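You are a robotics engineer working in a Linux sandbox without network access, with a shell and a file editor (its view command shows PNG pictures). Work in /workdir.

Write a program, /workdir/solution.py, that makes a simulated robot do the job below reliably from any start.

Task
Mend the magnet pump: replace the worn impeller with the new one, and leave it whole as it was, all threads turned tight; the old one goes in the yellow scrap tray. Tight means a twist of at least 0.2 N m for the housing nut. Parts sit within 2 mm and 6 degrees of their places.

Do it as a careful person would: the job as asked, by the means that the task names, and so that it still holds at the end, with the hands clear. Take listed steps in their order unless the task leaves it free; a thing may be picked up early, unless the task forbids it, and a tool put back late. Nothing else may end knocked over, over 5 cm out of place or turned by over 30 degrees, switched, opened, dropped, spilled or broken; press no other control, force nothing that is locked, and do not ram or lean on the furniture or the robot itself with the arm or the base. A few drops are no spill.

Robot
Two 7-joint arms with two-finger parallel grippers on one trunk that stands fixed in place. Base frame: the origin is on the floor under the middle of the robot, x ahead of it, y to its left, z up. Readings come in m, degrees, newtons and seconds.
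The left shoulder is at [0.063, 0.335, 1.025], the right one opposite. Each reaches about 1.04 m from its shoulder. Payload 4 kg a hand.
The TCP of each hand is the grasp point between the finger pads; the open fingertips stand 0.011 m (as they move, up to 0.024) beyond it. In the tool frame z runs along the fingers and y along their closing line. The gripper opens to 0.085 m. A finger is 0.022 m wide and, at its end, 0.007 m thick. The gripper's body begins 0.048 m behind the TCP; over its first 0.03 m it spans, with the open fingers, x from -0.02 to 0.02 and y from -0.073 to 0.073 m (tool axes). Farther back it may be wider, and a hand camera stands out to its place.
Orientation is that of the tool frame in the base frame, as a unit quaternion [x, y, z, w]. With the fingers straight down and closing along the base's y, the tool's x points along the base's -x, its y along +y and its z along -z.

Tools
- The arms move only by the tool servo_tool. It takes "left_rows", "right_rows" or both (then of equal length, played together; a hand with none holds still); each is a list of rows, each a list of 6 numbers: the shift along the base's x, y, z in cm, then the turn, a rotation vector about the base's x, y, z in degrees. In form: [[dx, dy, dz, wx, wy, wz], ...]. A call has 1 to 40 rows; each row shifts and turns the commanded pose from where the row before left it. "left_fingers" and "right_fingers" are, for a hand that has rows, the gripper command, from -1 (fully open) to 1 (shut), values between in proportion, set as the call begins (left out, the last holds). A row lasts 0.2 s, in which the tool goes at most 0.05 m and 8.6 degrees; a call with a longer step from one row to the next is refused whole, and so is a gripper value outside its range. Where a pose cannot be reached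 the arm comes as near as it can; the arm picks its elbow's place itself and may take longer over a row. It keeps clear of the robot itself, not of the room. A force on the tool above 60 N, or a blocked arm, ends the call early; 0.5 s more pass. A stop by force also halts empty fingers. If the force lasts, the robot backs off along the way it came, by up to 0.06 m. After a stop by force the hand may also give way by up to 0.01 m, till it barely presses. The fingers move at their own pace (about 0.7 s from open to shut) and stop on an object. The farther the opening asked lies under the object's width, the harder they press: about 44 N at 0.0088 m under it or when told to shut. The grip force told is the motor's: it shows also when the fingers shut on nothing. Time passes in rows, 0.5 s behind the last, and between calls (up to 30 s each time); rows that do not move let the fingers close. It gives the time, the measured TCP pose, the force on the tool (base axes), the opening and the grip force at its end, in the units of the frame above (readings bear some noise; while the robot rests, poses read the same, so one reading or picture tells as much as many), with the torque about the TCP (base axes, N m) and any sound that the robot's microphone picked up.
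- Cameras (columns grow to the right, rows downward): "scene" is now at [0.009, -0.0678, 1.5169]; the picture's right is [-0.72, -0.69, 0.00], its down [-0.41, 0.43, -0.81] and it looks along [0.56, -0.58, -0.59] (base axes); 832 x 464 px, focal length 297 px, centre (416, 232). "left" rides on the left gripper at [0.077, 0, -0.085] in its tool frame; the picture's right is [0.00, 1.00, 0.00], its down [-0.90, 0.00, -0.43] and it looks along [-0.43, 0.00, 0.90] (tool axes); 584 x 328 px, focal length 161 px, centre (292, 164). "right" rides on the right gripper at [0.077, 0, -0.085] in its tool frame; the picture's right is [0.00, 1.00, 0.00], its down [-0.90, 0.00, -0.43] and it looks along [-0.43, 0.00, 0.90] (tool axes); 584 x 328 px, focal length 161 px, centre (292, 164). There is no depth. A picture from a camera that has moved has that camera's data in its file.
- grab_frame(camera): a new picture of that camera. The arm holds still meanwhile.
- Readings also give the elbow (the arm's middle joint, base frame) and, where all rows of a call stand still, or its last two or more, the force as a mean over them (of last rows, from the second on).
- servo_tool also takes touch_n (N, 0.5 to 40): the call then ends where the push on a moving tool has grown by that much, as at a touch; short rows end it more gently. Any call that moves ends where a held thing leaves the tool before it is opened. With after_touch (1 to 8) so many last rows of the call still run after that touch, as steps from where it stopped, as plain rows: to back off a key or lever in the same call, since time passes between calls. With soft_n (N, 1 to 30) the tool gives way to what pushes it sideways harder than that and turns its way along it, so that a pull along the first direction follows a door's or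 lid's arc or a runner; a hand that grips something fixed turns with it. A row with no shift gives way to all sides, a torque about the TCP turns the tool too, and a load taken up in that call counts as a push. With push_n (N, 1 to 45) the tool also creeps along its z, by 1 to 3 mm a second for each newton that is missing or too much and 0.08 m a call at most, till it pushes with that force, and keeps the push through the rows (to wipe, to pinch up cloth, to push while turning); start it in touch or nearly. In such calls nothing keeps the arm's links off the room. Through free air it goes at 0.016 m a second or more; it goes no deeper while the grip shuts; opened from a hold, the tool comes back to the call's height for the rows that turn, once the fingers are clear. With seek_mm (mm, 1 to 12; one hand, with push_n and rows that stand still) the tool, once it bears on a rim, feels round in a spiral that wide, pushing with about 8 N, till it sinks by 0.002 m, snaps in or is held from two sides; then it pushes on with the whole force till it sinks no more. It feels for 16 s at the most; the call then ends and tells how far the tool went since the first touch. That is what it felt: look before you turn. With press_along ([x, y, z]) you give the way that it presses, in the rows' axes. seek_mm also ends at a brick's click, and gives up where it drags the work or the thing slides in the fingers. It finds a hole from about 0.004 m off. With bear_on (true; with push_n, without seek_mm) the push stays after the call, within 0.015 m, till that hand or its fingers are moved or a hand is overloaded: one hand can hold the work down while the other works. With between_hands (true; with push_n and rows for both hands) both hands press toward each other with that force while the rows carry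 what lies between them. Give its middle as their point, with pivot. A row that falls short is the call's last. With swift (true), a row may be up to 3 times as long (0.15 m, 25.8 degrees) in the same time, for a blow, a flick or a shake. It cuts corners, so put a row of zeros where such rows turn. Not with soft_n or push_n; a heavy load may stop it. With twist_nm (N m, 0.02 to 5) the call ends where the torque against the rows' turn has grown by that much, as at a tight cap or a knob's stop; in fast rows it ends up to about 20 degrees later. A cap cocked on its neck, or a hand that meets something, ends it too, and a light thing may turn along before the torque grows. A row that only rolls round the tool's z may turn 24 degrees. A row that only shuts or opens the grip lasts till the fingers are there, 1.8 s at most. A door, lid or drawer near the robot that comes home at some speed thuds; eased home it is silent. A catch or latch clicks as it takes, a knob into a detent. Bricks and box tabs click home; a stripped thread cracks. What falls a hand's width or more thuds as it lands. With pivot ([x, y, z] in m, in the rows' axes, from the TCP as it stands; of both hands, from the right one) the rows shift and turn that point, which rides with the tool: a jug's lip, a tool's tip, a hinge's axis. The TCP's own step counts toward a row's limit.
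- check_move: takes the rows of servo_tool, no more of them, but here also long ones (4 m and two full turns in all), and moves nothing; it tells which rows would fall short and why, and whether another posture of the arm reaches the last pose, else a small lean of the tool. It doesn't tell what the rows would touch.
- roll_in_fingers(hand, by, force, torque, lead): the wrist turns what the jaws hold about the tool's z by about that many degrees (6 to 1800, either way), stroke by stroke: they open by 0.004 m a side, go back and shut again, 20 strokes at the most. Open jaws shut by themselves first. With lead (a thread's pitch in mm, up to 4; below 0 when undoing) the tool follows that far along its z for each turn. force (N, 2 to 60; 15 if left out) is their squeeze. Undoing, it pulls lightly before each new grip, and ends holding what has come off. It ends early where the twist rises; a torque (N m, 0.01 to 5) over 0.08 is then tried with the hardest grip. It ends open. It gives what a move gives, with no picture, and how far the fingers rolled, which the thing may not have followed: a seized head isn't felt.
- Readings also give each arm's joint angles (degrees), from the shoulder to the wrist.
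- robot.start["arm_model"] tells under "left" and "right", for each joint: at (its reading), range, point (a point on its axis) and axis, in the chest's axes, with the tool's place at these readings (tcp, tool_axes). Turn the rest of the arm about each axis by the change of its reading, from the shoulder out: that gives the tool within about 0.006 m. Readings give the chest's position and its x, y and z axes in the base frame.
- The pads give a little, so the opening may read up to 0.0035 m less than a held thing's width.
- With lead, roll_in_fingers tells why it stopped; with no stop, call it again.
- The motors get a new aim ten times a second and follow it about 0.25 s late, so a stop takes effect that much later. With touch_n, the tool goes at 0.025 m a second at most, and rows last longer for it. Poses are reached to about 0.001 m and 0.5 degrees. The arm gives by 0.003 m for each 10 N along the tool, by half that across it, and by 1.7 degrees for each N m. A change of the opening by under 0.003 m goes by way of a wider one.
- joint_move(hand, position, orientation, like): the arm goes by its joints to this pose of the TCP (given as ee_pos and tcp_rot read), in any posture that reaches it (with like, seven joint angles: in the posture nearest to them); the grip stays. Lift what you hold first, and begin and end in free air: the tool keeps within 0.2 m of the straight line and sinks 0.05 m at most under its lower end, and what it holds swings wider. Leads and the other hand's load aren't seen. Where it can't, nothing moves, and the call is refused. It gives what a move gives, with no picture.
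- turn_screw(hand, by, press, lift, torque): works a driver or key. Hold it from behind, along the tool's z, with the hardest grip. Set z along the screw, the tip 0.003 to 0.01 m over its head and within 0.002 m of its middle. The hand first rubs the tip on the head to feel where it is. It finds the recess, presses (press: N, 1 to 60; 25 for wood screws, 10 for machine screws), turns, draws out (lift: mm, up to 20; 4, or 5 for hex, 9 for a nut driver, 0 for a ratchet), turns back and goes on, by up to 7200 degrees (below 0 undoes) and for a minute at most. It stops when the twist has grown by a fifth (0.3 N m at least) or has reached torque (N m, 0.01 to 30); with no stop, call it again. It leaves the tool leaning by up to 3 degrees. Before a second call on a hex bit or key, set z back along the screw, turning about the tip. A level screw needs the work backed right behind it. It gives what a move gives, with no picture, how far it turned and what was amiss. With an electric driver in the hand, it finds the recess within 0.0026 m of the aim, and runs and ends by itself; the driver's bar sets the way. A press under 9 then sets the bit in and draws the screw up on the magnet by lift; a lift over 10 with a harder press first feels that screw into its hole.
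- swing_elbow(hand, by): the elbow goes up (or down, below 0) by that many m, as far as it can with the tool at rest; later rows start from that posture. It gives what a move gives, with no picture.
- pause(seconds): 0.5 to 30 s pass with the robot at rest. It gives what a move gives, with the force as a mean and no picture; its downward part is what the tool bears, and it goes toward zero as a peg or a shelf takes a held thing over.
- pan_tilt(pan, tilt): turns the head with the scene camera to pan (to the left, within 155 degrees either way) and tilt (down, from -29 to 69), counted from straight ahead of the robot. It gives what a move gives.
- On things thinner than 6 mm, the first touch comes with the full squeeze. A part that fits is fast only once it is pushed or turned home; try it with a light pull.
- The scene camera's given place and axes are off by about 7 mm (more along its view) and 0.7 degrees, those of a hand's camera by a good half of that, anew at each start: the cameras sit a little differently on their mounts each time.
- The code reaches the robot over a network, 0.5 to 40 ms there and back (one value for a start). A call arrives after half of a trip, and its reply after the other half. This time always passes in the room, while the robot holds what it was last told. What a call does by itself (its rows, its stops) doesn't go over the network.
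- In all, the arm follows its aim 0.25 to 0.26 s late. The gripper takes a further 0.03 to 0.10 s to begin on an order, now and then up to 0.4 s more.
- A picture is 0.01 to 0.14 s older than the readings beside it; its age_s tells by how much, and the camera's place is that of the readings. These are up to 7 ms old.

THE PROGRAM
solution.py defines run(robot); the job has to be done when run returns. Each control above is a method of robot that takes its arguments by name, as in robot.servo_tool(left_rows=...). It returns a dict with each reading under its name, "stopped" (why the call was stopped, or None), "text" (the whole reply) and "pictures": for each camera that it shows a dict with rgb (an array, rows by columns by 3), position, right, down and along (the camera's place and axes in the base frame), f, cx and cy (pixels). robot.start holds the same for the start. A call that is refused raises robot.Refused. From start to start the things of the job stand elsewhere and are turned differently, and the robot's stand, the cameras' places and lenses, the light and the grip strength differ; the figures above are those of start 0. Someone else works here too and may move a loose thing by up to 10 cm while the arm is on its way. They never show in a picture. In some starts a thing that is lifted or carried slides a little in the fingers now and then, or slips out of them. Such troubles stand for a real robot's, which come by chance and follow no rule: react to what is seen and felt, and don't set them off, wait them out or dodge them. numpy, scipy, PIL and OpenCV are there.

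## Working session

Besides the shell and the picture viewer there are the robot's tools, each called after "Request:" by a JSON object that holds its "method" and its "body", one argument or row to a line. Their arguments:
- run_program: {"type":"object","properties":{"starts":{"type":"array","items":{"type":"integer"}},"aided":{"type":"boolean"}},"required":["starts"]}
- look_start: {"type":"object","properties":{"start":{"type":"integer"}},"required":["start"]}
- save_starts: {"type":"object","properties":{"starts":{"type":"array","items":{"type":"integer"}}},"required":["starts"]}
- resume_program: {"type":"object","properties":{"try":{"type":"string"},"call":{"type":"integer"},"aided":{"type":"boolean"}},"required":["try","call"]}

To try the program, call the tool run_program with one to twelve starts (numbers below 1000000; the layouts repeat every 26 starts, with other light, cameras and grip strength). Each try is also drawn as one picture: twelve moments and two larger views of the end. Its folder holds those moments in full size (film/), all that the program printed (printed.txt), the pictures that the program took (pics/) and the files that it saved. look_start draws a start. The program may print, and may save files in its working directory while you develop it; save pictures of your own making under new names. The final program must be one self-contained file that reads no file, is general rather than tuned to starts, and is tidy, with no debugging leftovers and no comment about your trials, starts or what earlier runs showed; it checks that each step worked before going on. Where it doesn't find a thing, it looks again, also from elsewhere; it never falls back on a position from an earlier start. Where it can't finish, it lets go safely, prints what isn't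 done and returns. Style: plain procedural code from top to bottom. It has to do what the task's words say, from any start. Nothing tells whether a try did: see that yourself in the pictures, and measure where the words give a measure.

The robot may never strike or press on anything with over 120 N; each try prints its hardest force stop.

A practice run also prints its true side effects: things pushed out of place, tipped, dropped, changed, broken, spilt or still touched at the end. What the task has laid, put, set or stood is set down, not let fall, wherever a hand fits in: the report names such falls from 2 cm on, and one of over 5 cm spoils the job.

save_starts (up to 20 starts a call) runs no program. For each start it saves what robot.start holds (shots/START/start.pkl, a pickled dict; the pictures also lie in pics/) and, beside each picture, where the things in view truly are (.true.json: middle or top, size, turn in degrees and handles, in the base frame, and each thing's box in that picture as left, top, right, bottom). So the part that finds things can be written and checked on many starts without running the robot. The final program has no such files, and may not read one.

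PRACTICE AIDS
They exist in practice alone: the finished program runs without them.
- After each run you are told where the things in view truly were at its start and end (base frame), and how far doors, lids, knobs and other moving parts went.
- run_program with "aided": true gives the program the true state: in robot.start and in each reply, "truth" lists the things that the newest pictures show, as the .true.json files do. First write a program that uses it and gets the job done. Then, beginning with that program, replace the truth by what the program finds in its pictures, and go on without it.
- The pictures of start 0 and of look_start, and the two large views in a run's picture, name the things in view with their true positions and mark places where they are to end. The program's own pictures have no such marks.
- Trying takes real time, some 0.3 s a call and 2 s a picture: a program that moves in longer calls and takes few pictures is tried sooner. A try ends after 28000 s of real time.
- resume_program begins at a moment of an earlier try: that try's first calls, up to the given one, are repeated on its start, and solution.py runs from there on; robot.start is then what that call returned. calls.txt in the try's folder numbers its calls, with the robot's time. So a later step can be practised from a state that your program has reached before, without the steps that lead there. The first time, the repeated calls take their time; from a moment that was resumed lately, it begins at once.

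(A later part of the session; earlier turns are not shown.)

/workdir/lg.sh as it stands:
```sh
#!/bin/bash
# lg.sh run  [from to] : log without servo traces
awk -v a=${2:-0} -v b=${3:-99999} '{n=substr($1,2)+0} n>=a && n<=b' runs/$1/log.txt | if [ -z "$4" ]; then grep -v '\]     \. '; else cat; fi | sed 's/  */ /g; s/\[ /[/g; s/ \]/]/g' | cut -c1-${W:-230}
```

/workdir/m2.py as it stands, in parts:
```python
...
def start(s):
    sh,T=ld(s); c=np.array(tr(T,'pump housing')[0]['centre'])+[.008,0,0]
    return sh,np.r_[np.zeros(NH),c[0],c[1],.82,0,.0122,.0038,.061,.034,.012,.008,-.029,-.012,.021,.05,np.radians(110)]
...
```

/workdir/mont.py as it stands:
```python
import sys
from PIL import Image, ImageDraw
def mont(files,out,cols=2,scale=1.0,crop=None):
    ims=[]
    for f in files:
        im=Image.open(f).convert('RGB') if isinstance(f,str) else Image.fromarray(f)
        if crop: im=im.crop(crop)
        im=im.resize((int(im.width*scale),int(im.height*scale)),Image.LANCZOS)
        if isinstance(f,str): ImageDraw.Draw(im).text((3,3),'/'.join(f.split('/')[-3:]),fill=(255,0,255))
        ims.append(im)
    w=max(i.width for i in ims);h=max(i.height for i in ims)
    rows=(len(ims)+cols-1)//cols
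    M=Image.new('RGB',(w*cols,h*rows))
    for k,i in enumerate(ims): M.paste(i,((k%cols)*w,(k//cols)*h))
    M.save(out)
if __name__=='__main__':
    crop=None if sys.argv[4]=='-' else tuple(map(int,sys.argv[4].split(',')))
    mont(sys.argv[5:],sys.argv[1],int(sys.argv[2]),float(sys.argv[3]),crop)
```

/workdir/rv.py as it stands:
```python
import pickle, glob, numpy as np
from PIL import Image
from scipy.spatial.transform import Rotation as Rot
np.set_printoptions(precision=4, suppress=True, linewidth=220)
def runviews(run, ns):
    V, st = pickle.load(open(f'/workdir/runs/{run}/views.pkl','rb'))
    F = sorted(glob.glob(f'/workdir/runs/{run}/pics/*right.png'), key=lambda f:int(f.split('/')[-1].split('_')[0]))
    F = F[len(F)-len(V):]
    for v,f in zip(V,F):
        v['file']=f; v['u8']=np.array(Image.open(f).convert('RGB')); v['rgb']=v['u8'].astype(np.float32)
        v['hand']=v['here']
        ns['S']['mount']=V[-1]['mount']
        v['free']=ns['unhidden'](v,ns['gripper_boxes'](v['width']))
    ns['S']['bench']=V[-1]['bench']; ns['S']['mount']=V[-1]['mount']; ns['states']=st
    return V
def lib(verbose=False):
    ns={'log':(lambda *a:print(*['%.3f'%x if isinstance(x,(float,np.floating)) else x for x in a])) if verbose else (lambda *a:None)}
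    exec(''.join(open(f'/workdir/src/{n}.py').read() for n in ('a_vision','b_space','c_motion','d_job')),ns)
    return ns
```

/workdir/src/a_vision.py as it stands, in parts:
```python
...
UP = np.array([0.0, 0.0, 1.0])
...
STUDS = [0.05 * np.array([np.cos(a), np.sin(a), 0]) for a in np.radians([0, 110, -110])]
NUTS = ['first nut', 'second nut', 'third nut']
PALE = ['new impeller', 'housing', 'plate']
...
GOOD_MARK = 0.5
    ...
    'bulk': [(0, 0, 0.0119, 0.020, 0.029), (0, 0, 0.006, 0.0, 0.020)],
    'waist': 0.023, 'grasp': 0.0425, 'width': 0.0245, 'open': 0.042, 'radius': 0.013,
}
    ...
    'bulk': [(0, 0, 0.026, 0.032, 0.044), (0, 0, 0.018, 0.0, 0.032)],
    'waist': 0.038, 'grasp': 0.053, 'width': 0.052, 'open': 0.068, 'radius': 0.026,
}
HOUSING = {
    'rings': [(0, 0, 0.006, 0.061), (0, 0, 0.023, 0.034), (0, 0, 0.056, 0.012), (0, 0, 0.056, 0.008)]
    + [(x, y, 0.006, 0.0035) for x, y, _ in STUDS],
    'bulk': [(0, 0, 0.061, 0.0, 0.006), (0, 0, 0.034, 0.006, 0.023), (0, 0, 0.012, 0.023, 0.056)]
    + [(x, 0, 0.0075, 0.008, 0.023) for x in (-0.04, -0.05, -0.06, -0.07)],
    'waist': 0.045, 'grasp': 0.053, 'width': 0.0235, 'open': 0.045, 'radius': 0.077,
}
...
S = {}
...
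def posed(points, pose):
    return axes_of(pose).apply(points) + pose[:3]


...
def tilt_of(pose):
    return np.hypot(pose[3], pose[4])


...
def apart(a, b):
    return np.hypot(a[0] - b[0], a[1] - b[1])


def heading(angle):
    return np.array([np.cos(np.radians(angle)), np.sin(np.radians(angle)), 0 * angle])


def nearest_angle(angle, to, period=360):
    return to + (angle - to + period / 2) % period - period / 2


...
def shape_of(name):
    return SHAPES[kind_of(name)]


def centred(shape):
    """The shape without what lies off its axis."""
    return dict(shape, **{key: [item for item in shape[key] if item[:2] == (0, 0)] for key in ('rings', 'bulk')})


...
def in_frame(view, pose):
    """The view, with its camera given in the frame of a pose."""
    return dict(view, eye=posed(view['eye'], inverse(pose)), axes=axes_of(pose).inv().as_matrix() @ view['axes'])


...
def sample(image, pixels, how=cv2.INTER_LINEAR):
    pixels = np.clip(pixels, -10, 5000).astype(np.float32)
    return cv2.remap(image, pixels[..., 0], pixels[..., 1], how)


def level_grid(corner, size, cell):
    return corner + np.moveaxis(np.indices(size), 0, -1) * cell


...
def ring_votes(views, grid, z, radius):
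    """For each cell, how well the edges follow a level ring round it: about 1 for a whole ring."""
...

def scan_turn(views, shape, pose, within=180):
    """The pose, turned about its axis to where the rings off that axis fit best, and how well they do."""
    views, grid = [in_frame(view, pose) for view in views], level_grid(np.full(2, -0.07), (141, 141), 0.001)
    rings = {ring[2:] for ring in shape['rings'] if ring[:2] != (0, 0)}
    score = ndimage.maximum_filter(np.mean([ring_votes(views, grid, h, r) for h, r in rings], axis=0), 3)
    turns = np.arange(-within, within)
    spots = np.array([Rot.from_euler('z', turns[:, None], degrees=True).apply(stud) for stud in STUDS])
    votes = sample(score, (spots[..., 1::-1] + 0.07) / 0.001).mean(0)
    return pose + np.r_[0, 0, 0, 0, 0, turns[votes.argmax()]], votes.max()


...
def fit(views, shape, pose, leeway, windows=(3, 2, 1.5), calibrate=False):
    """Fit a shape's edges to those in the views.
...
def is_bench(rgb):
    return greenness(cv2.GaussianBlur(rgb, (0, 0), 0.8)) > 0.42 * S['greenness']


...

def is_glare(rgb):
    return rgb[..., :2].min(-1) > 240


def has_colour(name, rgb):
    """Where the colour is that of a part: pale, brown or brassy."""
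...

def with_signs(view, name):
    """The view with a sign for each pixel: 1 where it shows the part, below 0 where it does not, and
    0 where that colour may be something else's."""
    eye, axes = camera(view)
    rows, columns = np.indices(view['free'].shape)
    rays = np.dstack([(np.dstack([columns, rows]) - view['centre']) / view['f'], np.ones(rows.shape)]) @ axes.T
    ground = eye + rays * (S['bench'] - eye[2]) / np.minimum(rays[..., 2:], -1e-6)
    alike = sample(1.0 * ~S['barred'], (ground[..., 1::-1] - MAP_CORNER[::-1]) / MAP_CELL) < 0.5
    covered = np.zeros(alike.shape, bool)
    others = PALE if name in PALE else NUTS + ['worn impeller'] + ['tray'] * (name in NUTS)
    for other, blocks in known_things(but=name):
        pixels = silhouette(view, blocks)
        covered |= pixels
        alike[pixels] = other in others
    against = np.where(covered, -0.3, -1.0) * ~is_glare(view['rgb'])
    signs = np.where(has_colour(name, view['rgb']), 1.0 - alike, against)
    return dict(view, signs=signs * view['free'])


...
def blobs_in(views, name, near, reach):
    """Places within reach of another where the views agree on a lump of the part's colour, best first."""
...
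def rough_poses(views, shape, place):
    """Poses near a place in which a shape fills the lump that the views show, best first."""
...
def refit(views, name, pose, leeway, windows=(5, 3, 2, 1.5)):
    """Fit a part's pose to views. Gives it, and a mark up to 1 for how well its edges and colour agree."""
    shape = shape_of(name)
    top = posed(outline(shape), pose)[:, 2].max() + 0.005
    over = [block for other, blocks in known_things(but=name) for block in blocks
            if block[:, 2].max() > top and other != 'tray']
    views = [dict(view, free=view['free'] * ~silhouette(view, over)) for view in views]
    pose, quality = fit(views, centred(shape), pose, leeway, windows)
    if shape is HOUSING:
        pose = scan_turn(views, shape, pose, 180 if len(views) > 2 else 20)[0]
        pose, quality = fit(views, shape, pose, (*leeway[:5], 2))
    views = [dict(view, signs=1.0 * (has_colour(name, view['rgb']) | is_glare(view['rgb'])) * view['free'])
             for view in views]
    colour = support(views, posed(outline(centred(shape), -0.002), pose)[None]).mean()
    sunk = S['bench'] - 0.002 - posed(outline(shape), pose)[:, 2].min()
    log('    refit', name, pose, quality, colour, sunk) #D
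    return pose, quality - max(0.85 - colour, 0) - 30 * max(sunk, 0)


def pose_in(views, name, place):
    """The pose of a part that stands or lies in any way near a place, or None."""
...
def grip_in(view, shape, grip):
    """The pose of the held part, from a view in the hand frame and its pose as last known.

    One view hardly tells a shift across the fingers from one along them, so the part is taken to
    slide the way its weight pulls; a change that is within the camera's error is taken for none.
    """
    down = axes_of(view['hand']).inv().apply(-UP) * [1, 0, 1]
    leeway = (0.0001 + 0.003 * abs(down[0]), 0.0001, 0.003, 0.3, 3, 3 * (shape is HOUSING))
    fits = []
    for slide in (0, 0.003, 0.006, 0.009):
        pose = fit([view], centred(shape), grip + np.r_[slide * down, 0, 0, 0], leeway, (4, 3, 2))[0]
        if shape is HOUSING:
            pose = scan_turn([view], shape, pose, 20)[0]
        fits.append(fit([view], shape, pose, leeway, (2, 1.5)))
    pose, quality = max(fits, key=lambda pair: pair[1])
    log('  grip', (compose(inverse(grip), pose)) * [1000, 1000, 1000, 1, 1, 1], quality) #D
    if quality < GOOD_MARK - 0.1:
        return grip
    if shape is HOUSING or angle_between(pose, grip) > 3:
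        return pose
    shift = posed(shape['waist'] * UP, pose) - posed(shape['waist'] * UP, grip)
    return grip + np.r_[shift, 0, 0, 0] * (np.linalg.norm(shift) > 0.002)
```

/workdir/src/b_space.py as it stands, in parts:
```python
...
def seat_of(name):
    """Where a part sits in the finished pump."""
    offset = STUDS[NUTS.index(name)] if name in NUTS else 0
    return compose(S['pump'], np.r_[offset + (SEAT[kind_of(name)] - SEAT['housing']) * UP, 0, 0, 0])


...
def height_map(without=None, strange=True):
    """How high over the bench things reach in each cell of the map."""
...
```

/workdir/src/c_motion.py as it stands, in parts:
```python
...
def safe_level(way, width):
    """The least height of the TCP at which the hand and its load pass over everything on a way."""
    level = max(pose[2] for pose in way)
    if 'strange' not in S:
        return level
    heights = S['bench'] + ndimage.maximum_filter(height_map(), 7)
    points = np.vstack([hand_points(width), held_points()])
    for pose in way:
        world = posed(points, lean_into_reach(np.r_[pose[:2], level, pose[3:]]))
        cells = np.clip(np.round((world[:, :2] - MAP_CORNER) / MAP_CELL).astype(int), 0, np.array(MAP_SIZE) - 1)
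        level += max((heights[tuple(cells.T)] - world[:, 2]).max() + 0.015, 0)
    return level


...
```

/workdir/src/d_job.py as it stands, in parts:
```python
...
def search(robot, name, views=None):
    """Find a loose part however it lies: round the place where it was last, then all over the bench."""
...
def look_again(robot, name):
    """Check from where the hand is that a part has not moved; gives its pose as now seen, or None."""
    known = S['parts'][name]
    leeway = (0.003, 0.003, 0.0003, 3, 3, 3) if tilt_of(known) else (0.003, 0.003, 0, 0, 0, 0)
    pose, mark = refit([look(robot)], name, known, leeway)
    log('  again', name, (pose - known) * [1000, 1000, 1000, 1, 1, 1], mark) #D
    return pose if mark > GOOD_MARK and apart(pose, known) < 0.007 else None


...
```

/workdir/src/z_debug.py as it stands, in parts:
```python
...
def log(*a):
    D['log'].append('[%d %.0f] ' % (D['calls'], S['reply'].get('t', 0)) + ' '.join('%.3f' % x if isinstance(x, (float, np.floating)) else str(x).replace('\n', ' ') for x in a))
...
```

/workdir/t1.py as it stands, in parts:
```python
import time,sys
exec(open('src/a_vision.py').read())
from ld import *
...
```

```bash
cd /workdir; for s in 3 8 12 18 1; do echo == $s; W=260 ./lg.sh 017_start$s | grep -E "twists|snug|probe .* nut|no thread|off .* nut"; done
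```

```text
== 3
[33 59] MARK take_off first nut
[110 243] off first nut 0.006
[119 258] MARK take_off second nut
[188 414] off second nut 0.006
[197 427] MARK take_off third nut
[261 576] off third nut 0.006
[373 714] probe first nut [0. 0.] [-0.4753 0.4476 -2.7997 -0.0937 0.0659 -69.9998]
[378 725] no thread
[387 739] probe first nut [1.2 0.] [0.0423 -2.7776 0.4029 -0.4403 0.1714 -70.3192]
[395 746] probe first nut [-1.2 0.] [-0.0059 -1.3933 -2.3997 0.0277 -0.1596 -69.9998]
[436 877] snug first nut 11
[454 897] probe second nut [0. 0.] [-0.4983 0.409 -2.7003 0.0351 -0.1583 -65.0355]
[493 1009] snug second nut 11
[510 1030] probe third nut [0. 0.] [-0.4396 0.2609 -2.9997 -0.1366 -0.184 -73.3218]
[549 1140] snug third nut 11
[590 1191] twists first nut [0. 0.08 0.13 0.12 0.15 0.2 0.31 0.34 0.17 0.33 0.22 0.26 0.26 0.23 0.2 0.06 0.06 0.21 0.28 0.28 0.31 0.31 0.16 0.11 0.01 0.27 0.37 0.18 0.38 0.24]
[627 1243] twists first nut [0. 0.21 0.46 0.17 0.2 0.21 0.17 0.12 0.09 0.07 0.18 0.24 0.42 0.19 0.35 0.27 0.14 0.09 0. 0.12 0.27 0.39 0.2 0.35 0.21 0.29 0.13 0.15 0.01 0.07]
[658 1284] twists first nut [0. 0.06 0.23 0.42 0.31 0.23 0.24 0.2 0.23 0.1 0.08 0.3 0.49 0.25 0.32 0.12 0.2 0.23 0.08 0.08 0.08 0.27 0.56 0.49]
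[673 1304] twists second nut [0. 0.11 0.2 0.22 0.36 0.09 0.51 0.37]
[712 1353] twists third nut [0. 0.11 0.1 0.09 -0.09 0.12 0.19 0.18 0.42 0.17 0.43 0.19 0.49 0.14 0.2 0.15 0.33 0.04 0.22 -0.02 0. 0.17 0.31 0.25 0.29 0.25 0.05 0.16 0.01 0.18]
[740 1387] twists third nut [0. 0.08 0.14 0.33 0.2 0.4 0.14 0.29 0.33 0.04 0.21 0.02 -0.1 0.06 0.31 0.35 0.07 0.34 0.33]
== 8
[33 59] MARK take_off first nut
[110 240] off first nut 0.006
[119 253] MARK take_off second nut
[175 397] off second nut 0.006
[184 410] MARK take_off third nut
[249 557] off third nut 0.006
[390 733] probe first nut [0. 0.] [-0.217 0.5533 -2.9001 0.0382 0.2532 -55.6601]
[431 859] snug first nut 11
[454 882] probe second nut [0. 0.] [-0.0693 0.1144 -2.8978 0.2196 0.1318 -65.1886]
[490 991] snug second nut 11
[512 1015] probe third nut [0. 0.] [0.2884 -0.1137 -2.7958 0.0241 -0.1603 -72.6903]
[553 1121] snug third nut 11
[590 1166] twists first nut [0. 0.1 0.13 0.1 0.29 0.28 0.34 0.2 0.38 0.22 0.4 0.2 0.28 0.15 0.15 0.14 0.04 0.15 0.39 0.24 0.41 0.18 0.36 0.23 0.26 0.17 0.17 0.05 0.21 0.27]
[632 1219] twists first nut [0. 0.35 0.19 0.36 0.27 0.3 0.2 0.04 0.05 0.12 0.22 0.41 0.22 0.3 0.26 0.15 0.21 0.02 0.11 0.29 0.48 0.18 0.35 0.11 0.25 0.15 0.19 0.01 0.11 0.35]
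[667 1262] twists first nut [0. 0.25 0.44 0.21 0.37 0.22 0.35 0.15 0.19 0.27 0.1 0.05 0.14 0.3 0.4 0.15 0.33 0.08 0.27 0.14 0.04 0.16 0.28 0.46 0.32]
[703 1310] twists second nut [0. 0.07 0.06 0.1 0.11 0.12 0.04 0.1 0.16 0.24 0.25 0.3 0.32 0.24 0.21 0.26 0.22 0.24 0.14 -0.06 0.11 0.27 0.36 0.29 0.36 0.07 0.16 0.18 0.17 -0.06]
[720 1333] twists second nut [0. 0.09 0.13 0.1 0.08 0.34 0.27 0.5 0.42]
[757 1379] twists third nut [0. 0.01 0.09 0.12 0.1 0. 0.13 0.18 0.37 0.05 0.14 0.22 0.2 0.35 0.24 0.23 0.05 0.1 0.09 0.03 0.24 0.33 0.11 0.1 0.1 0.17 -0.01 -0.04 0.2 0.41]
[784 1412] twists third nut [0. 0.1 0.11 0.24 0.33 0.28 0.34 0.14 0.19 0.14 -0.01 -0.02 -0.02 0.37 0.22 0.29 0.32 0.32]
== 12
[33 62] MARK take_off first nut
[103 229] off first nut 0.006
[112 242] MARK take_off second nut
[181 393] off second nut 0.006
[190 406] MARK take_off third nut
[250 546] off third nut 0.006
[839 1200] probe first nut [0. 0.] [-0.342 0.2061 -2.8987 0.0721 0.089 -78.0453]
[875 1314] snug first nut 11
[897 1337] probe second nut [0. 0.] [-0.0418 -0.0071 -2.5985 0.1604 0.0229 -73.4881]
[932 1441] snug second nut 11
[989 1522] probe third nut [0. 0.] [-0.1874 0.5815 -2.7995 -0.1617 -0.0115 -148.2361]
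[1030 1628] snug third nut 11
[1069 1675] twists first nut [0. 0.09 0.08 0.08 0.19 0.19 0.26 0.38 0.14 0.25 0.33 0.24 0.42 0.21 0.3 0.33 0.08 0.13 0.14 0.02 0.22 0.5 0.28 0.35 0.15 0.36 0.13 0.33 0.07 0.16]
[1090 1703] twists first nut [0. 0.03 0.24 0.35 0.14 0.24 0.05 0.15 0.07 0. 0.11 0.16 0.44 0.41]
[1116 1738] twists second nut [0. 0.04 0.06 0.08 0.16 0.1 0.19 0.29 0.35 0.23 0.3 0.42 0.22 0.28 0.31 0.25 0.06 -0.03 0.19 0.38 0.35]
[1151 1782] twists third nut [0. 0.07 0.16 0.13 0.25 0.22 0.19 0.41 0.22 0.24 0.24 0.17 0.37 0.29 0.04 -0.07 0. 0.09 0.4 0.04 0.41 0.18 0.44 0.11 0.09 0.11 -0.03 0.03 0.18 0.23]
[1176 1813] twists third nut [0. 0.2 0.42 0.27 0.25 0.17 0.2 0.14 -0.07 -0.08 0.28 0.39 0.23 0.33 0.4]
== 18
[33 58] MARK take_off first nut
[100 233] off first nut 0.006
[109 249] MARK take_off second nut
[174 400] off second nut 0.006
[183 414] MARK take_off third nut
[256 566] off third nut 0.006
[378 714] probe first nut [0. 0.] [-0.0262 0.259 -1.7574 -0.0391 -0.2531 -130.8343]
[416 841] snug first nut 11
[436 864] probe second nut [0. 0.] [0.3674 0.2206 -2.5994 -0.1581 -0.0355 -64.7001]
[475 974] snug second nut 11
[496 998] probe third nut [0. 0.] [0.1994 0.4526 -3.0001 0.0237 -0.1603 -73.5314]
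[533 1105] snug third nut 11
[574 1154] twists first nut [0. 0.03 0.16 0.18 0.14 0.29 0.31 0.36 0.31 0.39 0.2 0.32 0.21 0.3 0.14 0.01 0.01 0.19 0.41 0.24 0.3 0.29 0.23 0.19 0.07 0.05 0.28 0.44 0.23 0.38]
[588 1171] twists first nut [0. 0.36 0.33]
[627 1220] twists second nut [0. 0.1 0.15 0.21 0.42 0.26 0.27 0.23 0.16 0.14 0.13 0.07 -0.11 0.08 0.29 0.27 0.4 0.04 0.17 0.19 0.09 -0.09 0.02 0.18 0.28 0.09 0.12 0.02 -0.07 0.]
[667 1271] twists second nut [0. 0.27 0.18 0.1 0.05 0.12 0.22 0.51 0.29 0.46 0.31 0.22 0.17 0.04 -0.02 0.14 0.27 0.42 0.18 0.42 0.25 0.22 0.26 0.13 -0.07 0.06 0.27 0.37 0.19 0.3]
[686 1295] twists second nut [0. 0.24 0.22 0.2 0.21 0.04 0.12 0.33 0.2 0.43 0.42]
[722 1343] twists third nut [0. 0.08 0.08 0.17 0.07 -0.07 0.1 0.25 0.24 0.15 0.43 0.1 0.42 0.17 0.16 0.11 0.1 0.12 0.07 0. 0.29 0.25 0.31 0.24 0.18 -0.15 -0.12 0.02 0.23 0.23]
[755 1386] twists third nut [0. 0.12 0.05 0.13 0.29 0.46 0.17 0.22 0.25 0.1 0.18 0.01 0.12 0.23 0.32 0.27 0.41 0.25 0.38 0.14 0.09 0.09 -0.1 0.21 0.42 0.35]
== 1
[33 60] MARK take_off first nut
[110 241] off first nut 0.006
[119 254] MARK take_off second nut
[194 414] off second nut 0.006
[203 427] MARK take_off third nut
[268 576] off third nut 0.006
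[404 753] probe first nut [0. 0.] [-0.352 -0.2289 -2.6961 -0.3087 0.3574 -55.5899]
[439 873] snug first nut 11
[489 937] probe second nut [0. 0.] [-0.9055 0.7122 -2.796 -0.1932 0.1233 81.2661]
[530 1047] snug second nut 11
[553 1072] probe third nut [0. 0.] [-0.2765 0.1922 -3.099 -0.044 -0.2525 -103.6729]
[598 1184] snug third nut 11
[639 1232] twists first nut [0. 0.11 0.17 0.2 0.23 0.31 0.33 0.27 0.32 0.42 0.26 0.37 0.25 0.31 0.21 0.13 0.06 0.17 0.32 0.45 0.22 0.35 0.15 0.31 0.25 0.15 0.08 0.13 0.3 0.39]
[657 1257] twists first nut [0. 0.3 0.36 0.24 0.31 0.25 0.19 0.14 -0.07 0.26 0.33 0.35]
[680 1284] twists second nut [0. 0.07 0.09 0.11 0.17 0.18 0.32 0.21 0.32 0.15 0.31 0.4 0.36]
[717 1330] twists third nut [0. 0.13 0.11 0.16 0.19 0.21 0.23 0.36 0.17 0.32 0.18 0.36 0.12 0.28 0.23 0.13 0.03 0.02 0.14 0.32 0.06 0.38 0.18 0.43 0.1 0.16 0.21 0.03 0.02 0.22]
[753 1378] twists third nut [0. 0.27 0.31 0.3 0.2 0.11 0.23 0.1 0.05 0.27 0.31 0.25 0.19 0.22 -0.02 -0.02 0.03 0.35 0.3 0.37 0.24 0.41 0.13 0.33 0.17 0.18 0.16 0.06 0.14 0.29]
[768 1396] twists third nut [0. -0.04 0.18 0.47 0.37]
```

```bash
cd /workdir; cat > t9.py <<'E'
from rv import *
from mont import mont
L=lib(True); globals().update(L)
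ims=[]
for run,calls in (('017_start10',(267,273)),('017_start12',(319,778)),('017_start1',(301,)),('017_start18',(330,))):
    V=runviews(run,L); S.update(pickle.loads(V[-1]['state']))
    for c in calls:
        v=[v for v in V if v['call']==c][0]; im=v['u8'].copy()
        name='worn impeller' if run.endswith('t1') else 'housing'
        m=has_colour(name,v['rgb']); e=m^ndimage.binary_erosion(m); im[e]=(255,0,0); ims.append(im)
        print(run,c,v['u8'][120,292],v['u8'][150,250],v['u8'][90,292],S['greenness'])
mont(ims,'pics/a.png',2)
E
python3 t9.py
```

```text
017_start10 267 [132 131 132] [124 127 129] [ 99 116  99] 0.14644165
017_start10 273 [138 140 141] [107 126 105] [158 126  41] 0.14644165
017_start12 319 [125  66  59] [113 122 129] [89 92 96] 0.13626862
017_start12 778 [180 195 204] [173 188 200] [134 171 153] 0.13626862
017_start1 301 [ 99 103  99] [94 96 92] [197 236 190] 0.15201768
017_start18 330 [72 86 79] [185 200 216] [154 187 173] 0.09228574
```

View /workdir/pics/a.png

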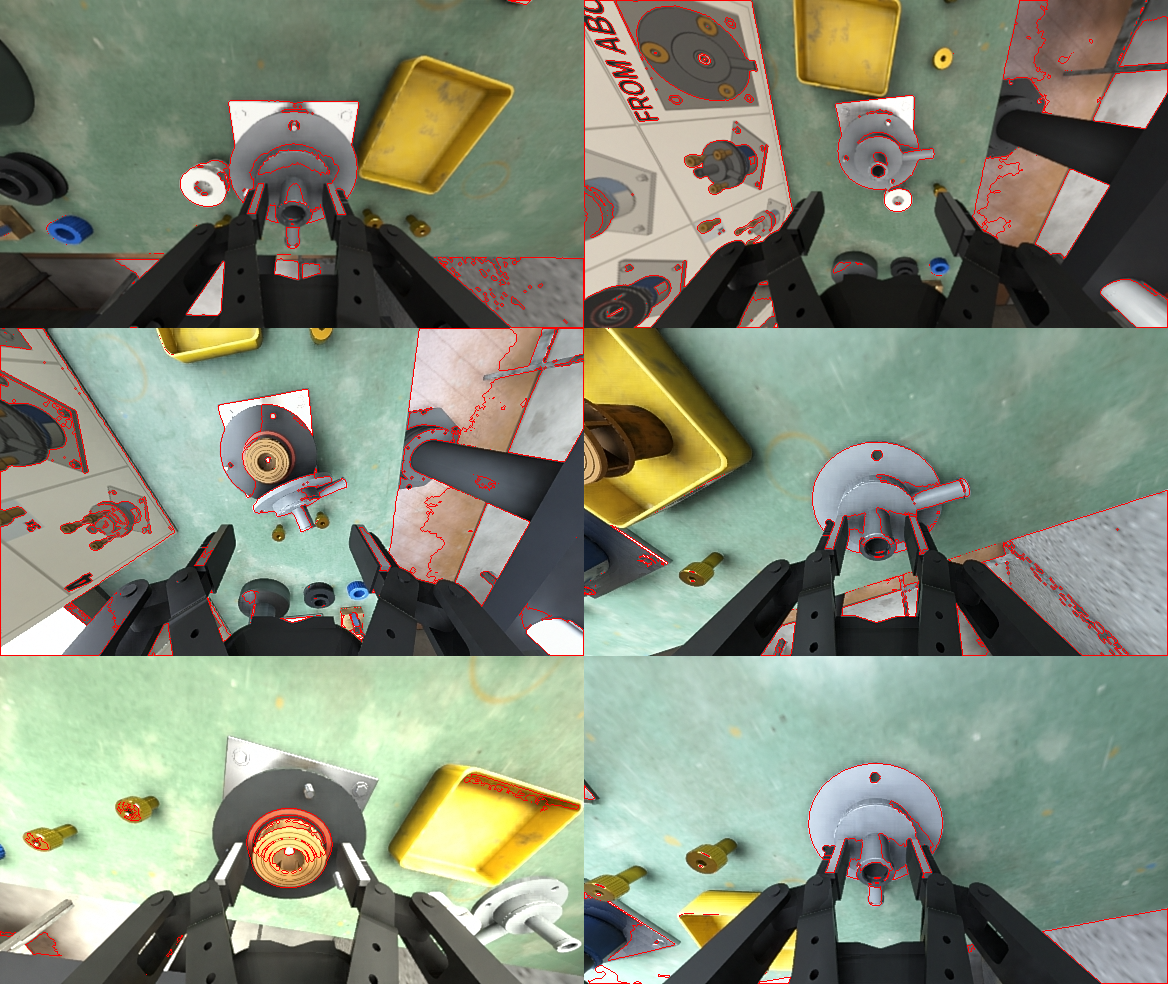

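```bash
cd /workdir; W=250 ./lg.sh 017_start10 289 296 1 | grep -v refit;  W=250 ./lg.sh 017_start10 315 318 1; echo; W=200 ./lg.sh 017_start12 780 805 | grep -v -E "\] grip"; W=200 ./lg.sh 017_start12 937 990 | grep -v -E "\] grip"; W=250 ./lg.sh 017_start12 274 274 1
```

```text
[289 624] blobs housing [(0.748, -0.186, 0.036, 0.7, 0.99), (0.728, -0.118, 0.044, 0.68, 0.97), (0.736, -0.146, 0.076, 0.66, 0.96), (0.704, -0.166, 0.032, 0.54, 0.82)]
[290 628] . 6 [-68.4 11.8 -8.3 -0.1 0.2 2.7] {'fingers': -1.0} @ [667.9 -117.4 847.7 -0.2 0.2 308.] F [0.0, -0.2, 0.6] M 0.010 w 0.085 
[292 632] . 17 [22.4 -8. -0.8 -0. -0.4 -110.1] {'fingers': -1.0} @ [696.9 -122.6 856.4 -0.1 -1.5 198.6] F [13.3, 4.7, 8.0] M 0.510 w 0.085 
[292 632] MISHAP the arm did not get where it was sent
[293 633] . 3 [0. 0. 0. 0. 0. 0.] {'fingers': -1.0} @ [696.4 -122.5 856.4 -0.1 -1.5 198.6] F [11.64, 5.48, 8.3] M 0.480 w 0.085 
[294 634] . 1 [0. 0. 12. 0. 0. 0.] @ [689.3 -124.4 859.9 0.1 -0.5 198.1] F [0.9, 2.2, 0.7] M 0.030 w 0.085 
[295 634] . 1 [0. 0. 12. 0. 0. 0.] @ [689.3 -126.2 871.8 0.2 -0.3 197.9] F [0.1, 2.0, 1.3] M 0.040 w 0.085 
[296 635] . 1 [0. 0. 12. 0. 0. 0.] @ [688.7 -127.2 883.1 0. -0.2 197.9] F [-0.1, 0.6, 0.6] M -0.020 w 0.085 
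[296 635] SEARCH housing [0.7103 -0.1597 0.7849 0. 0. 0.544]
[315 673] . 7 [-11. 80.3 -28.6 -0.3 -0.2 6.8] {'fingers': -1.0} @ [714.8 -129.7 850.3 -0.2 0. 88.1] F [-0.3, 0.6, 0.6] M -0.020 w 0.085 
[317 676] . 17 [15.4 20.4 0.6 0.2 0.2 110.2] {'fingers': -1.0} @ [683.1 -124. 855. -4.1 8.1 195.7] F [-28.74, -6.53, 8.7] M -0.140 w 0.085 STOP stopped in row 17 (right hand): the arm was blocked (hand on something outside); the commanded pose is now
[317 676] MISHAP the arm met something on its way
[318 678] . 3 [0. 0. 0. 0. 0. 0.] {'fingers': -1.0} @ [682.7 -123.6 855.3 -4. 8. 196.1] F [-4.72, -0.36, 2.3] M -0.190 w 0.085 stops so far: 1

[785 1120] held housing [-0.0891 -0.6481 -52.5422 -0.2744 -0.3343 -179.9942] ERR [-6. 11.6 0.4] tilt 0/0 turn -26.1/84.0
[787 1121] held housing [-0.0466 -0.584 -52.3833 -0.18 -0.4379 -179.8886] ERR [-6.6 12. 0.6] tilt 0/0 turn -26.1/84.0
[788 1123] MISHAP the housing slipped out of the fingers
[791 1126] SEARCH housing [0.6491 -0.4512 0.8188 0.4048 0.3576 -15.5166]
[797 1138] blobs housing [(0.628, -0.558, 0.032, 0.96, 1.22), (0.748, -0.29, 0.02, 0.21, 0.43), (0.712, -0.306, 0.096, 0.17, 0.4)]
[803 1148] blobs housing [(0.636, -0.578, 0.024, 0.82, 1.11)]
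[803 1148] refit housing [0.608 -0.5802 0.7256 -0.0496 0.1495 80.5307] 0.904 0.866 -0.002
[803 1148] refit housing [0.6086 -0.58 0.7618 93.6423 94.0665 92.9596] 0.320 0.808 0.021
[803 1148] refit housing [0.6101 -0.5814 0.7625 -105.2412 -87.563 50.6585] 0.378 0.818 0.010
[803 1148] refit housing [0.6073 -0.575 0.7621 12.3419 131.1075 40.7688] 0.238 0.829 0.011
[803 1148] refit housing [0.6063 -0.577 0.7689 -82.5662 113.6584 -29.9246] 0.320 0.735 0.005
[803 1148] refit housing [0.5959 -0.5771 0.7712 -127.7058 39.3623 -135.4325] 0.269 0.732 0.018
[803 1148] refit housing [0.6104 -0.5669 0.7712 137.4345 2.9352 167.1913] 0.411 0.711 0.002
[803 1148] refit housing [0.6088 -0.5781 0.7449 -12.2148 21.847 -30.1818] 0.336 0.790 0.004
[803 1148] found housing [0.6081 -0.5802 0.7254 0. 0. 80.5307] ERR [-0.3 -0.1 0.6] tilt 0/0 turn 80.5/81.0
[803 1148] MARK put_in housing
[803 1148] grasp housing [0.6081 -0.5802 0.7784 0. 0. -99.4693] 105.065
[805 1158] refit housing [0.608 -0.5803 0.7254 0. 0. 80.4889] 0.903 0.883 -0.002
[805 1158] again housing [-0.025 -0.1266 0. 0. 0. -0.0418] 0.903
[937 1446] refit third nut [0.6242 -0.3851 0.7254 0. 0. 174.1551] 0.057 0.000 -0.002
[937 1446] again third nut [-3.6204 0.7523 0. 0. 0. 0.] -0.793
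[937 1446] MISHAP the third nut is not where it was
[941 1450] SEARCH third nut [0.6278 -0.3859 0.7254 0. 0. 174.1551]
[947 1462] blobs third nut [(0.652, -0.43, 0.012, 0.8, 1.08)]
[953 1472] blobs third nut [(0.652, -0.434, 0.012, 0.68, 0.98)]
[953 1472] refit third nut [0.6605 -0.4491 0.7321 -67.904 -27.4902 15.4241] 0.671 0.991 -0.003
[953 1472] refit third nut [0.6562 -0.4291 0.7504 136.2618 -93.8217 34.5539] 0.513 0.876 0.004
[953 1472] refit third nut [0.6585 -0.4493 0.7299 -57.0369 -15.5661 -5.6195] 0.473 0.951 -0.001
[953 1472] refit third nut [0.6504 -0.4331 0.7531 111.0003 132.337 -107.0674] 0.487 0.864 0.000
[953 1472] refit third nut [0.6637 -0.4478 0.7328 -65.0607 -38.2425 -20.5216] 0.653 0.961 -0.003
[953 1472] refit third nut [0.6579 -0.4466 0.7377 -92.2967 -32.4222 -21.4593] 0.507 0.821 0.001
[953 1472] refit third nut [0.6551 -0.4187 0.7292 70.3803 -16.1626 0.1863] 0.489 0.757 -0.000
[953 1472] refit third nut [0.6534 -0.4211 0.7246 42.734 -9.0267 4.297] 0.469 0.775 0.003
[953 1472] found third nut [0.6605 -0.4491 0.7321 -67.904 -27.4902 15.4241] ERR [0.3 -0.2 0.3] tilt 73/73 turn 15.4/67.0
[953 1472] MARK screw_on third nut
[953 1472] grasp third nut [0.6466 -0.4147 0.7492 -51.2194 -20.7356 112.0401] -59.741
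[955 1481] refit third nut [0.6611 -0.4484 0.7324 -67.3374 -29.4777 16.5855] 0.842 1.000 -0.003
[955 1481] again third nut [0.5765 0.655 0.2241 0.5666 -1.9875 1.1615] 0.842
[958 1484] refit third nut [0.6606 -0.4486 0.7324 -66.6878 -28.5857 16.3904] 0.769 1.000 -0.003
[958 1484] again third nut [-0.4937 -0.1922 0.0135 0.6496 0.892 -0.1951] 0.769
[962 1487] held third nut [-8.4841 0.0658 -38.0416 0.009 17.6606 -96.8025] ERR [-1.1 1.2 3.1] tilt 74/73 turn 16.6/66.0
[964 1488] held third nut [-6.9233 0.0801 -39.952 0.009 17.6606 -96.8025] ERR [-0. -0. 1.9] tilt 73/73 turn 16.6/66.0
[966 1493] held third nut [-9.082 0.1328 -36.724 0.009 17.6606 -96.8025] ERR [4. -0.1 3.6] tilt 0/0 turn 74.4/96.0
[969 1499] set down third nut [0.4339 -0.9332 2.885 -0.0768 0.0055 0.236] [0.6284 -0.4149 0.7283 -0.0092 0.0324 105.0206]
[971 1502] grasp third nut [0.6284 -0.4149 0.7679 0. 0. 171.5007] 0.000
[973 1504] refit third nut [0.6251 -0.4158 0.7254 0. 0. 105.0206] 0.676 0.997 -0.002
[973 1504] again third nut [-3.2916 -0.8515 0. 0. 0. 0.] 0.676
[976 1507] refit third nut [0.6248 -0.4164 0.7254 0. 0. 105.0206] 0.836 1.000 -0.002
[976 1507] again third nut [-0.3613 -0.6443 0. 0. 0. 0.] 0.836
[983 1512] held third nut [0.0894 -0. -41.9335 -0.2372 0.0971 -66.3754] ERR [1.1 0.1 -0.1] tilt 0/0 turn 105.0/127.0
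[985 1514] held third nut [0.0894 -0. -41.9335 -0.2372 0.0971 -66.3754] ERR [1.2 -0.1 0.5] tilt 0/0 turn 105.0/127.0
[987 1518] held third nut [0.0894 -0. -41.9335 -0.2372 0.0971 -66.3754] ERR [-0. 1.1 -0.] tilt 0/0 turn -148.3/234.0
[989 1522] probe third nut [0. 0.] [-0.1874 0.5815 -2.7995 -0.1617 -0.0115 -148.2361]
[274 574] . 12 [-103.2 237.8 -13.8 -0. -0.1 28.9] @ [616.3 -45. 869.9 0.2 -0.1 206.5] F [-2.4, 2.1, 0.1] M 0.020 w 0.000 STOP stopped in row 10 (right hand): the held thing left the tool; the commanded pose is now the measured one
[274 574] MISHAP the housing slipped out of the fingers
```

```bash
cd /workdir; python3 - <<'E'
def sub(f,a,b,n=1):
    s=open(f).read(); assert s.count(a)>=1,(f,a); assert n==0 or s.count(a)==n,(f,a,s.count(a)); open(f,'w').write(s.replace(a,b))
A,B,C,Dj='src/a_vision.py','src/b_space.py','src/c_motion.py','src/d_job.py'
s=open(A).read()
i=s.index('def is_glare'); j=s.index('def with_signs')
s=s[:i]+'''def colour_signs(name, rgb):
    """1 where the colour is that of a part (pale, brown or brassy), 0 where it may be in shade or glare, else -1."""
    red, green, blue = np.moveaxis(rgb, -1, 0)
    if name in PALE:
        possible = (rgb.min(-1) > 0.75 * rgb.max(-1)) & (rgb.min(-1) > 45) & ~is_bench(rgb)
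        sure = rgb.min(-1) > (70 if name == 'housing' else 90)
    else:
        possible = (red - blue > 0.25 * red + 5) & (red > 0.95 * green)
        sure = (green - blue < 0.66 * (red - blue)) | (name in NUTS)
    return np.where(possible & sure, 1.0, np.where(possible | (np.minimum(red, green) > 240), 0.0, -1.0))


'''+s[j:]
open(A,'w').write(s)
sub(A,'''    against = np.where(covered, -0.3, -1.0) * ~is_glare(view['rgb'])
    signs = np.where(has_colour(name, view['rgb']), 1.0 - alike, against)
    return dict(view, signs=signs * view['free'])
''','''    signs = colour_signs(name, view['rgb'])
    return dict(view, signs=np.where(signs > 0, ~alike, signs * np.where(covered, 0.3, 1)) * view['free'])
''')
sub(A,'''    others = PALE if name in PALE else NUTS + ['worn impeller'] + ['tray'] * (name in NUTS)
''','''    others = PALE + ['body'] * (name == 'housing') if name in PALE else NUTS + ['worn impeller'] + ['tray'] * (name in NUTS)
''')
sub(A,'''    views = [dict(view, signs=1.0 * (has_colour(name, view['rgb']) | is_glare(view['rgb'])) * view['free'])
             for view in views]
''','''    views = [dict(view, signs=1.0 * (colour_signs(name, view['rgb']) >= 0) * view['free']) for view in views]
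''')
sub(A,"'radius': 0.013,","'radius': 0.013, 'size': 0.032,")
sub(A,"'radius': 0.026,","'radius': 0.026, 'size': 0.055,")
sub(A,"'radius': 0.077,","'radius': 0.077, 'size': 0.1,")
sub(C,'''    heights = S['bench'] + ndimage.maximum_filter(height_map(), 7)
''','''    # A part that is lost may lie on top of anything.
    heights = S['bench'] + ndimage.maximum_filter(height_map(), 7) + max([0] + [shape_of(name)['size'] for name in S['lost']])
''')
E
cat > t10.py <<'E'
from rv import *
L=lib(False); globals().update(L)
def votes(views,pose):
    views, grid = [in_frame(view, pose) for view in views], level_grid(np.full(2, -0.07), (141, 141), 0.001)
    score = ndimage.maximum_filter(ring_votes(views, grid, .006, .0035), 3)
    turns = np.arange(-180,180)
    spots = np.array([Rot.from_euler('z', turns[:, None], degrees=True).apply(stud) for stud in STUDS])
    return turns,sample(score, (spots[..., 1::-1] + 0.07) / 0.001).mean(0)
for s in (3,8,10,12,18,1):
    V=runviews(f'017_start{s}',L); last=None; out=[]
    for v in V[12:]:
        t=[t for t in v['truth'] if t['name']=='pump housing']
        if not t or t[0]['tilt']>1: continue
        t=t[0]; turn=t['yaw']+90; pose=np.r_[np.array(t['centre'])+.008*heading(turn)-.028*UP,0,0,turn]
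        if apart(pose,v['here'])>.02 or v['here'][2]-pose[2]>.11: continue
        if v['held']=='housing' and last=='housing': continue
        last=v['held']
        pose=fit([v],centred(HOUSING),pose,(.002,.002,.001,1,1,0))[0]
        T,w=votes([v],pose); near=np.abs(T)<=20
        out.append('%d%s %.2f/%.2f@%d'%(v['call'],'h' if v['held'] else '',w[near].max(),w[~near].max(),T[~near][w[~near].argmax()]))
    print(s,' | '.join(out))
E
python3 t10.py
```

```text
3 272 0.47/0.35@110 | 275 0.34/0.32@108 | 278h 0.32/0.28@108 | 331 0.86/0.62@109 | 334 0.51/0.42@110 | 339h 0.71/0.54@109 | 354 0.50/0.37@-110
8 260 0.50/0.39@109 | 263 0.43/0.36@-108 | 270h 0.38/0.32@108 | 350 0.90/0.63@-111 | 353 0.52/0.48@-110 | 359h 0.80/0.62@-111 | 371 0.47/0.36@-109
10 264 0.44/0.35@110 | 267 0.36/0.27@-110
12 261 0.45/0.37@109 | 264 0.42/0.32@109 | 271h 0.31/0.27@109 | 380 0.85/0.59@-109 | 383 0.50/0.52@-109 | 389h 0.57/0.58@-109 | 480 0.86/0.60@110 | 483 0.50/0.53@-110 | 490h 0.58/0.61@-110 | 580 0.85/0.58@-110 | 583 0.46/0.49@-109 | 586h 0.59/0.62@-110 | 677 0.86/0.59@108 | 680 0.49/0.49@-110 | 684h 0.57/0.60@-111 | 775 0.77/0.55@108 | 778 0.48/0.51@-109 | 785h 0.57/0.61@-110 | 805 0.84/0.59@110 | 808 0.64/0.52@-110 | 811h 0.81/0.58@-111 | 821 0.37/0.31@-108
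18 267 0.53/0.40@110 | 270 0.35/0.30@109 | 274h 0.35/0.29@111 | 327 0.86/0.62@111 | 330 0.60/0.48@110 | 337h 0.72/0.57@110 | 361 0.45/0.34@-110
1 279 0.48/0.37@-108 | 282 0.40/0.34@-109 | 285h 0.40/0.31@-112 | 366 0.81/0.59@111 | 369 0.66/0.51@110 | 376h 0.77/0.54@110 | 387 0.44/0.33@-111
```

```bash
cd /workdir; cat > sub.py <<'E'
def sub(f,a,b,n=1):
    s=open(f).read(); assert s.count(a)>=1,(f,a); assert n==0 or s.count(a)==n,(f,a,s.count(a)); open(f,'w').write(s.replace(a,b))
def func(f,name,new):
    import re
    s=open(f).read(); i=s.index(f'def {name}('); m=re.search(r'\n\n\n(?=\S)',s[i:]); j=i+m.start() if m else len(s.rstrip('\n'))
    open(f,'w').write(s[:i]+new.strip('\n')+s[j:])
A,B,C,Dj='src/a_vision.py','src/b_space.py','src/c_motion.py','src/d_job.py'
E
python3 - <<'E'
from sub import *
func(A,'scan_turn','''
def scan_turn(views, shape, pose, trust=0.0):
    """The pose, turned about its axis to where the rings off that axis fit best, and how well they do.
    Small turns are given a start of trust."""
    views, grid = [in_frame(view, pose) for view in views], level_grid(np.full(2, -0.07), (141, 141), 0.001)
    rings = {ring[2:] for ring in shape['rings'] if ring[:2] != (0, 0)}
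    score = ndimage.maximum_filter(np.mean([ring_votes(views, grid, h, r) for h, r in rings], axis=0), 3)
    turns = np.arange(-180, 180)
    spots = np.array([Rot.from_euler('z', turns[:, None], degrees=True).apply(stud) for stud in STUDS])
    votes = sample(score, (spots[..., 1::-1] + 0.07) / 0.001).mean(0) + trust * (np.abs(turns) <= 20)
    return pose + np.r_[0, 0, 0, 0, 0, turns[votes.argmax()]], votes.max()
''')
sub(A,"scan_turn(views, shape, pose, 180 if len(views) > 2 else 20)","scan_turn(views, shape, pose, 0.1 * (len(views) == 1))")
sub(A,"scan_turn([view], shape, pose, 20)","scan_turn([view], shape, pose, 1)")
sub(Dj,'''    return pose if mark > GOOD_MARK and apart(pose, known) < 0.007 else None
''','''    moved = apart(pose, known) > 0.007 or abs(nearest_angle(pose[5] - known[5], 0)) > 15
    return None if moved or mark < GOOD_MARK else pose
''')
E
cat > t11.py <<'E'
from rv import *
import time
L=lib(True); globals().update(L)
def setup(run,calls):
    V=runviews(run,L); vs=[v for v in V if v['call'] in calls]
    st=L['states']; k=max(c for c in st if c<=calls[0]); S.update(pickle.loads(st[k])); S.update(pickle.loads(vs[0]['state'])); S['held']=None
    return vs
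def truth(vs,name): 
    return [(t['centre'],t['tilt'],t['yaw']+90) for t in vs[0]['truth'] if t['name']=={'housing':'pump housing'}.get(name,name)]
if __name__=='__main__':
  for run,calls in (('017_start10',(273,275,277)),('017_start12',(279,281,283)),('017_start12',(285,287,289)),('017_start12',(291,293,295)),('017_start12',(315,317,319)),('017_start10',(359,361,363)),('017_start10',(383,385,387))):
    vs=setup(run,calls); print(run,calls,len(vs),truth(vs,'housing'))
    refit(vs,'housing',seat_of('housing'),(.003,.003,.003,8,8,8))
    B=blobs_in(vs,'housing',S['parts']['housing'],np.inf); t=time.time()
    L['log']=lambda *a:None
    p=pose_in(vs,'housing',B[0]); L['log']=lambda *a:print(*['%.3f'%x if isinstance(x,(float,np.floating)) else x for x in a])
    print('  ->',None if p is None else (p,posed(np.array([-.008,0,.028]),p),tilt_of(p)),time.time()-t)
E
python3 t11.py
```

```text
017_start10 (273, 275, 277) 3 [([0.702, -0.16, 0.813], 0, 0.0)]
    refit housing [ 0.7099 -0.1597  0.7842  0.031   0.3871 -0.3925] 0.769 0.937 -0.061
  blobs housing [(0.708, -0.158, 0.036, 0.81, 1.11), (0.936, -0.41, 0.028, 0.41, 0.34), (0.872, -0.294, 0.124, 0.12, 0.22)]
  -> (array([  0.7098,  -0.1592,   0.7885, 169.6529,  30.2639,  18.292 ]), array([ 0.7025, -0.1631,  0.7606]), np.float64(172.33106151823765)) 2.408599615097046
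017_start12 (279, 281, 283) 3 [([0.673, -0.182, 0.789], 53, -4.0)]
    refit housing [   0.7082   -0.2497    0.789     2.2176    0.0992 -164.3946] 0.346 0.565 -0.063
  blobs housing [(0.712, -0.266, 0.04, 0.89, 1.09), (0.7, -0.174, 0.02, 0.42, 0.65), (0.64, -0.218, 0.036, 0.27, 0.51), (0.824, 0.054, 0.02, 0.29, 0.39)]
  -> None 2.414771795272827
017_start12 (285, 287, 289) 3 [([0.673, -0.182, 0.789], 53, -4.0)]
    refit housing [   0.7098   -0.2598    0.7808    0.5782   -0.8989 -110.1593] 0.408 0.503 -0.056
  blobs housing [(0.684, -0.178, 0.04, 0.62, 0.86), (0.728, -0.27, 0.016, 0.12, 0.32)]
  -> (array([   0.6884,   -0.2023,    0.775 ,  -50.3947,  -18.0637, -105.0731]), array([ 0.6838, -0.1758,  0.7864]), np.float64(53.534353064136745)) 2.438262939453125
017_start12 (291, 293, 295) 3 [([0.673, -0.182, 0.789], 53, -4.0)]
    refit housing [   0.7103   -0.2599    0.7798   -0.0927    0.7084 -110.3449] 0.479 0.546 -0.056
  blobs housing [(0.7, -0.174, 0.024, 0.54, 0.78), (0.692, -0.21, 0.088, 0.49, 0.71), (0.64, -0.21, 0.036, 0.46, 0.69), (0.716, -0.334, 0.016, 0.26, 0.44)]
  -> (array([  0.6884,  -0.2021,   0.7744, -50.5136, -18.6473,   4.4862]), array([ 0.6729, -0.1824,  0.7892]), np.float64(53.84551210814194)) 2.344669818878174
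017_start12 (315, 317, 319) 3 [([0.673, -0.182, 0.789], 53, -4.0)]
    refit housing [ 0.7103 -0.2602  0.7799  0.6233  0.1314  0.7259] 0.516 0.544 -0.056
  blobs housing [(0.7, -0.178, 0.032, 0.58, 0.82), (0.684, -0.214, 0.1, 0.43, 0.66), (0.732, -0.274, 0.016, 0.12, 0.32)]
  -> (array([   0.6885,   -0.2023,    0.7751,  -50.649 ,  -18.5675, -103.2974]), array([ 0.6835, -0.1758,  0.7862]), np.float64(53.94505469808386)) 2.393878221511841
017_start10 (359, 361, 363) 3 [([0.646, -0.193, 0.817], 23, 71.0)]
    refit housing [ 0.7093 -0.1598  0.7795 -0.5894  1.2966  0.2669] 0.354 0.666 -0.055
  blobs housing [(0.616, -0.186, 0.04, 0.84, 1.1), (0.696, -0.166, 0.068, 0.65, 0.95), (0.704, -0.11, 0.02, 0.2, 0.48)]
  -> None 2.3426201343536377
017_start10 (383, 385, 387) 3 [([0.646, -0.193, 0.817], 23, 71.0)]
    refit housing [ 0.7091 -0.1601  0.7811 -1.2691  2.1428 -0.6378] 0.358 0.673 -0.056
  blobs housing [(0.62, -0.19, 0.044, 0.88, 1.14), (0.696, -0.166, 0.068, 0.68, 0.97), (0.904, -0.39, 0.016, 0.19, 0.2)]
  -> None 2.486252546310425
```

```bash
cd /workdir; python3 - <<'E'
from sub import *
func(A,'pose_in','''
def pose_in(views, name, place):
    """The pose of a part that stands or lies in any way near a place, or None."""
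    shape, signed = shape_of(name), [with_signs(view, name) for view in views]
    poses = [pose for pose in (seat_of(name), S['parts'].get(name, S['tray'])) if apart(pose, place) < shape['size']]
    # Seen from above, a lump seems to reach down to the bench, so the part may be higher.
    for lump in blobs_in(views, name, place, 0.05)[:2]:
        for lift in (0, shape['size'] / 2):
            poses += rough_poses(signed, centred(shape), lump + lift * UP)[:7]
    pose, mark = max((refit(views, name, pose, (0.003, 0.003, 0.003, 8, 8, 8)) for pose in poses),
                     key=lambda pair: pair[1], default=(None, 0))
    log('  pose', name, pose, mark) #D
    return pose if mark > GOOD_MARK + 0.1 else None
''')
E
sed -i 's/L\[.log.\]=lambda \*a:None/L["log"]=lambda *a:print(*a) if "pose" in a[0] else None/' t11.py; python3 t11.py | grep -v -E "refit|blobs"
```

```text
017_start10 (273, 275, 277) 3 [([0.702, -0.16, 0.813], 0, 0.0)]
  pose housing [ 0.7099 -0.1597  0.7843 -0.0071  0.395  -0.4858] 0.7716836734693877
  -> (array([ 0.7099, -0.1597,  0.7843, -0.0071,  0.395 , -0.4858]), array([ 0.7021, -0.1597,  0.8123]), np.float64(0.3950292649295245)) 4.47911262512207
017_start12 (279, 281, 283) 3 [([0.673, -0.182, 0.789], 53, -4.0)]
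  pose housing [ 0.6906 -0.2157  0.7813 77.2066 -0.5017  8.6035] 0.349474753240815
  -> None 3.9663944244384766
017_start12 (285, 287, 289) 3 [([0.673, -0.182, 0.789], 53, -4.0)]
  pose housing [   0.6884   -0.2023    0.775   -50.3947  -18.0637 -105.0731] 0.7342908438061041
  -> (array([   0.6884,   -0.2023,    0.775 ,  -50.3947,  -18.0637, -105.0731]), array([ 0.6838, -0.1758,  0.7864]), np.float64(53.534353064136745)) 4.034270763397217
017_start12 (291, 293, 295) 3 [([0.673, -0.182, 0.789], 53, -4.0)]
  pose housing [  0.6883  -0.2021   0.7745 -50.4928 -18.4986   4.261 ] 0.7877358490566038
  -> (array([  0.6883,  -0.2021,   0.7745, -50.4928, -18.4986,   4.261 ]), array([ 0.6729, -0.1823,  0.7893]), np.float64(53.77474999494933)) 6.8822338581085205
017_start12 (315, 317, 319) 3 [([0.673, -0.182, 0.789], 53, -4.0)]
  pose housing [  0.6886  -0.2023   0.7751 -50.6031 -18.2721   4.7931] 0.7332361516034985
  -> (array([  0.6886,  -0.2023,   0.7751, -50.6031, -18.2721,   4.7931]), array([ 0.6732, -0.1826,  0.79  ]), np.float64(53.80100014469649)) 7.19489312171936
017_start10 (359, 361, 363) 3 [([0.646, -0.193, 0.817], 23, 71.0)]
  pose housing [  0.6482  -0.1869   0.7854 -38.1382 -81.258   21.4746] 0.22478607882112187
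  -> None 3.9736521244049072
017_start10 (383, 385, 387) 3 [([0.646, -0.193, 0.817], 23, 71.0)]
  pose housing [   0.6485   -0.1739    0.784    21.1344 -101.1312  -69.0881] 0.23333333333333334
  -> None 3.8814287185668945
```

```bash
cd /workdir; cat > t12.py <<'E'
from t11 import *
from mont import mont
vs=setup('017_start10',(359,361,363)); ims=[]
for v in vs:
    w=with_signs(v,'housing'); s=w['signs']
    ims.append(v['u8'][:,130:450]); ims.append(np.dstack([(s<0)*-s*255,(s>0)*255,(s==0)*120]).astype(np.uint8)[:,130:450])
mont(ims[::2]+ims[1::2],'pics/a.png',3,1.2)
E
python3 t12.py
```

```text
(no output)
```

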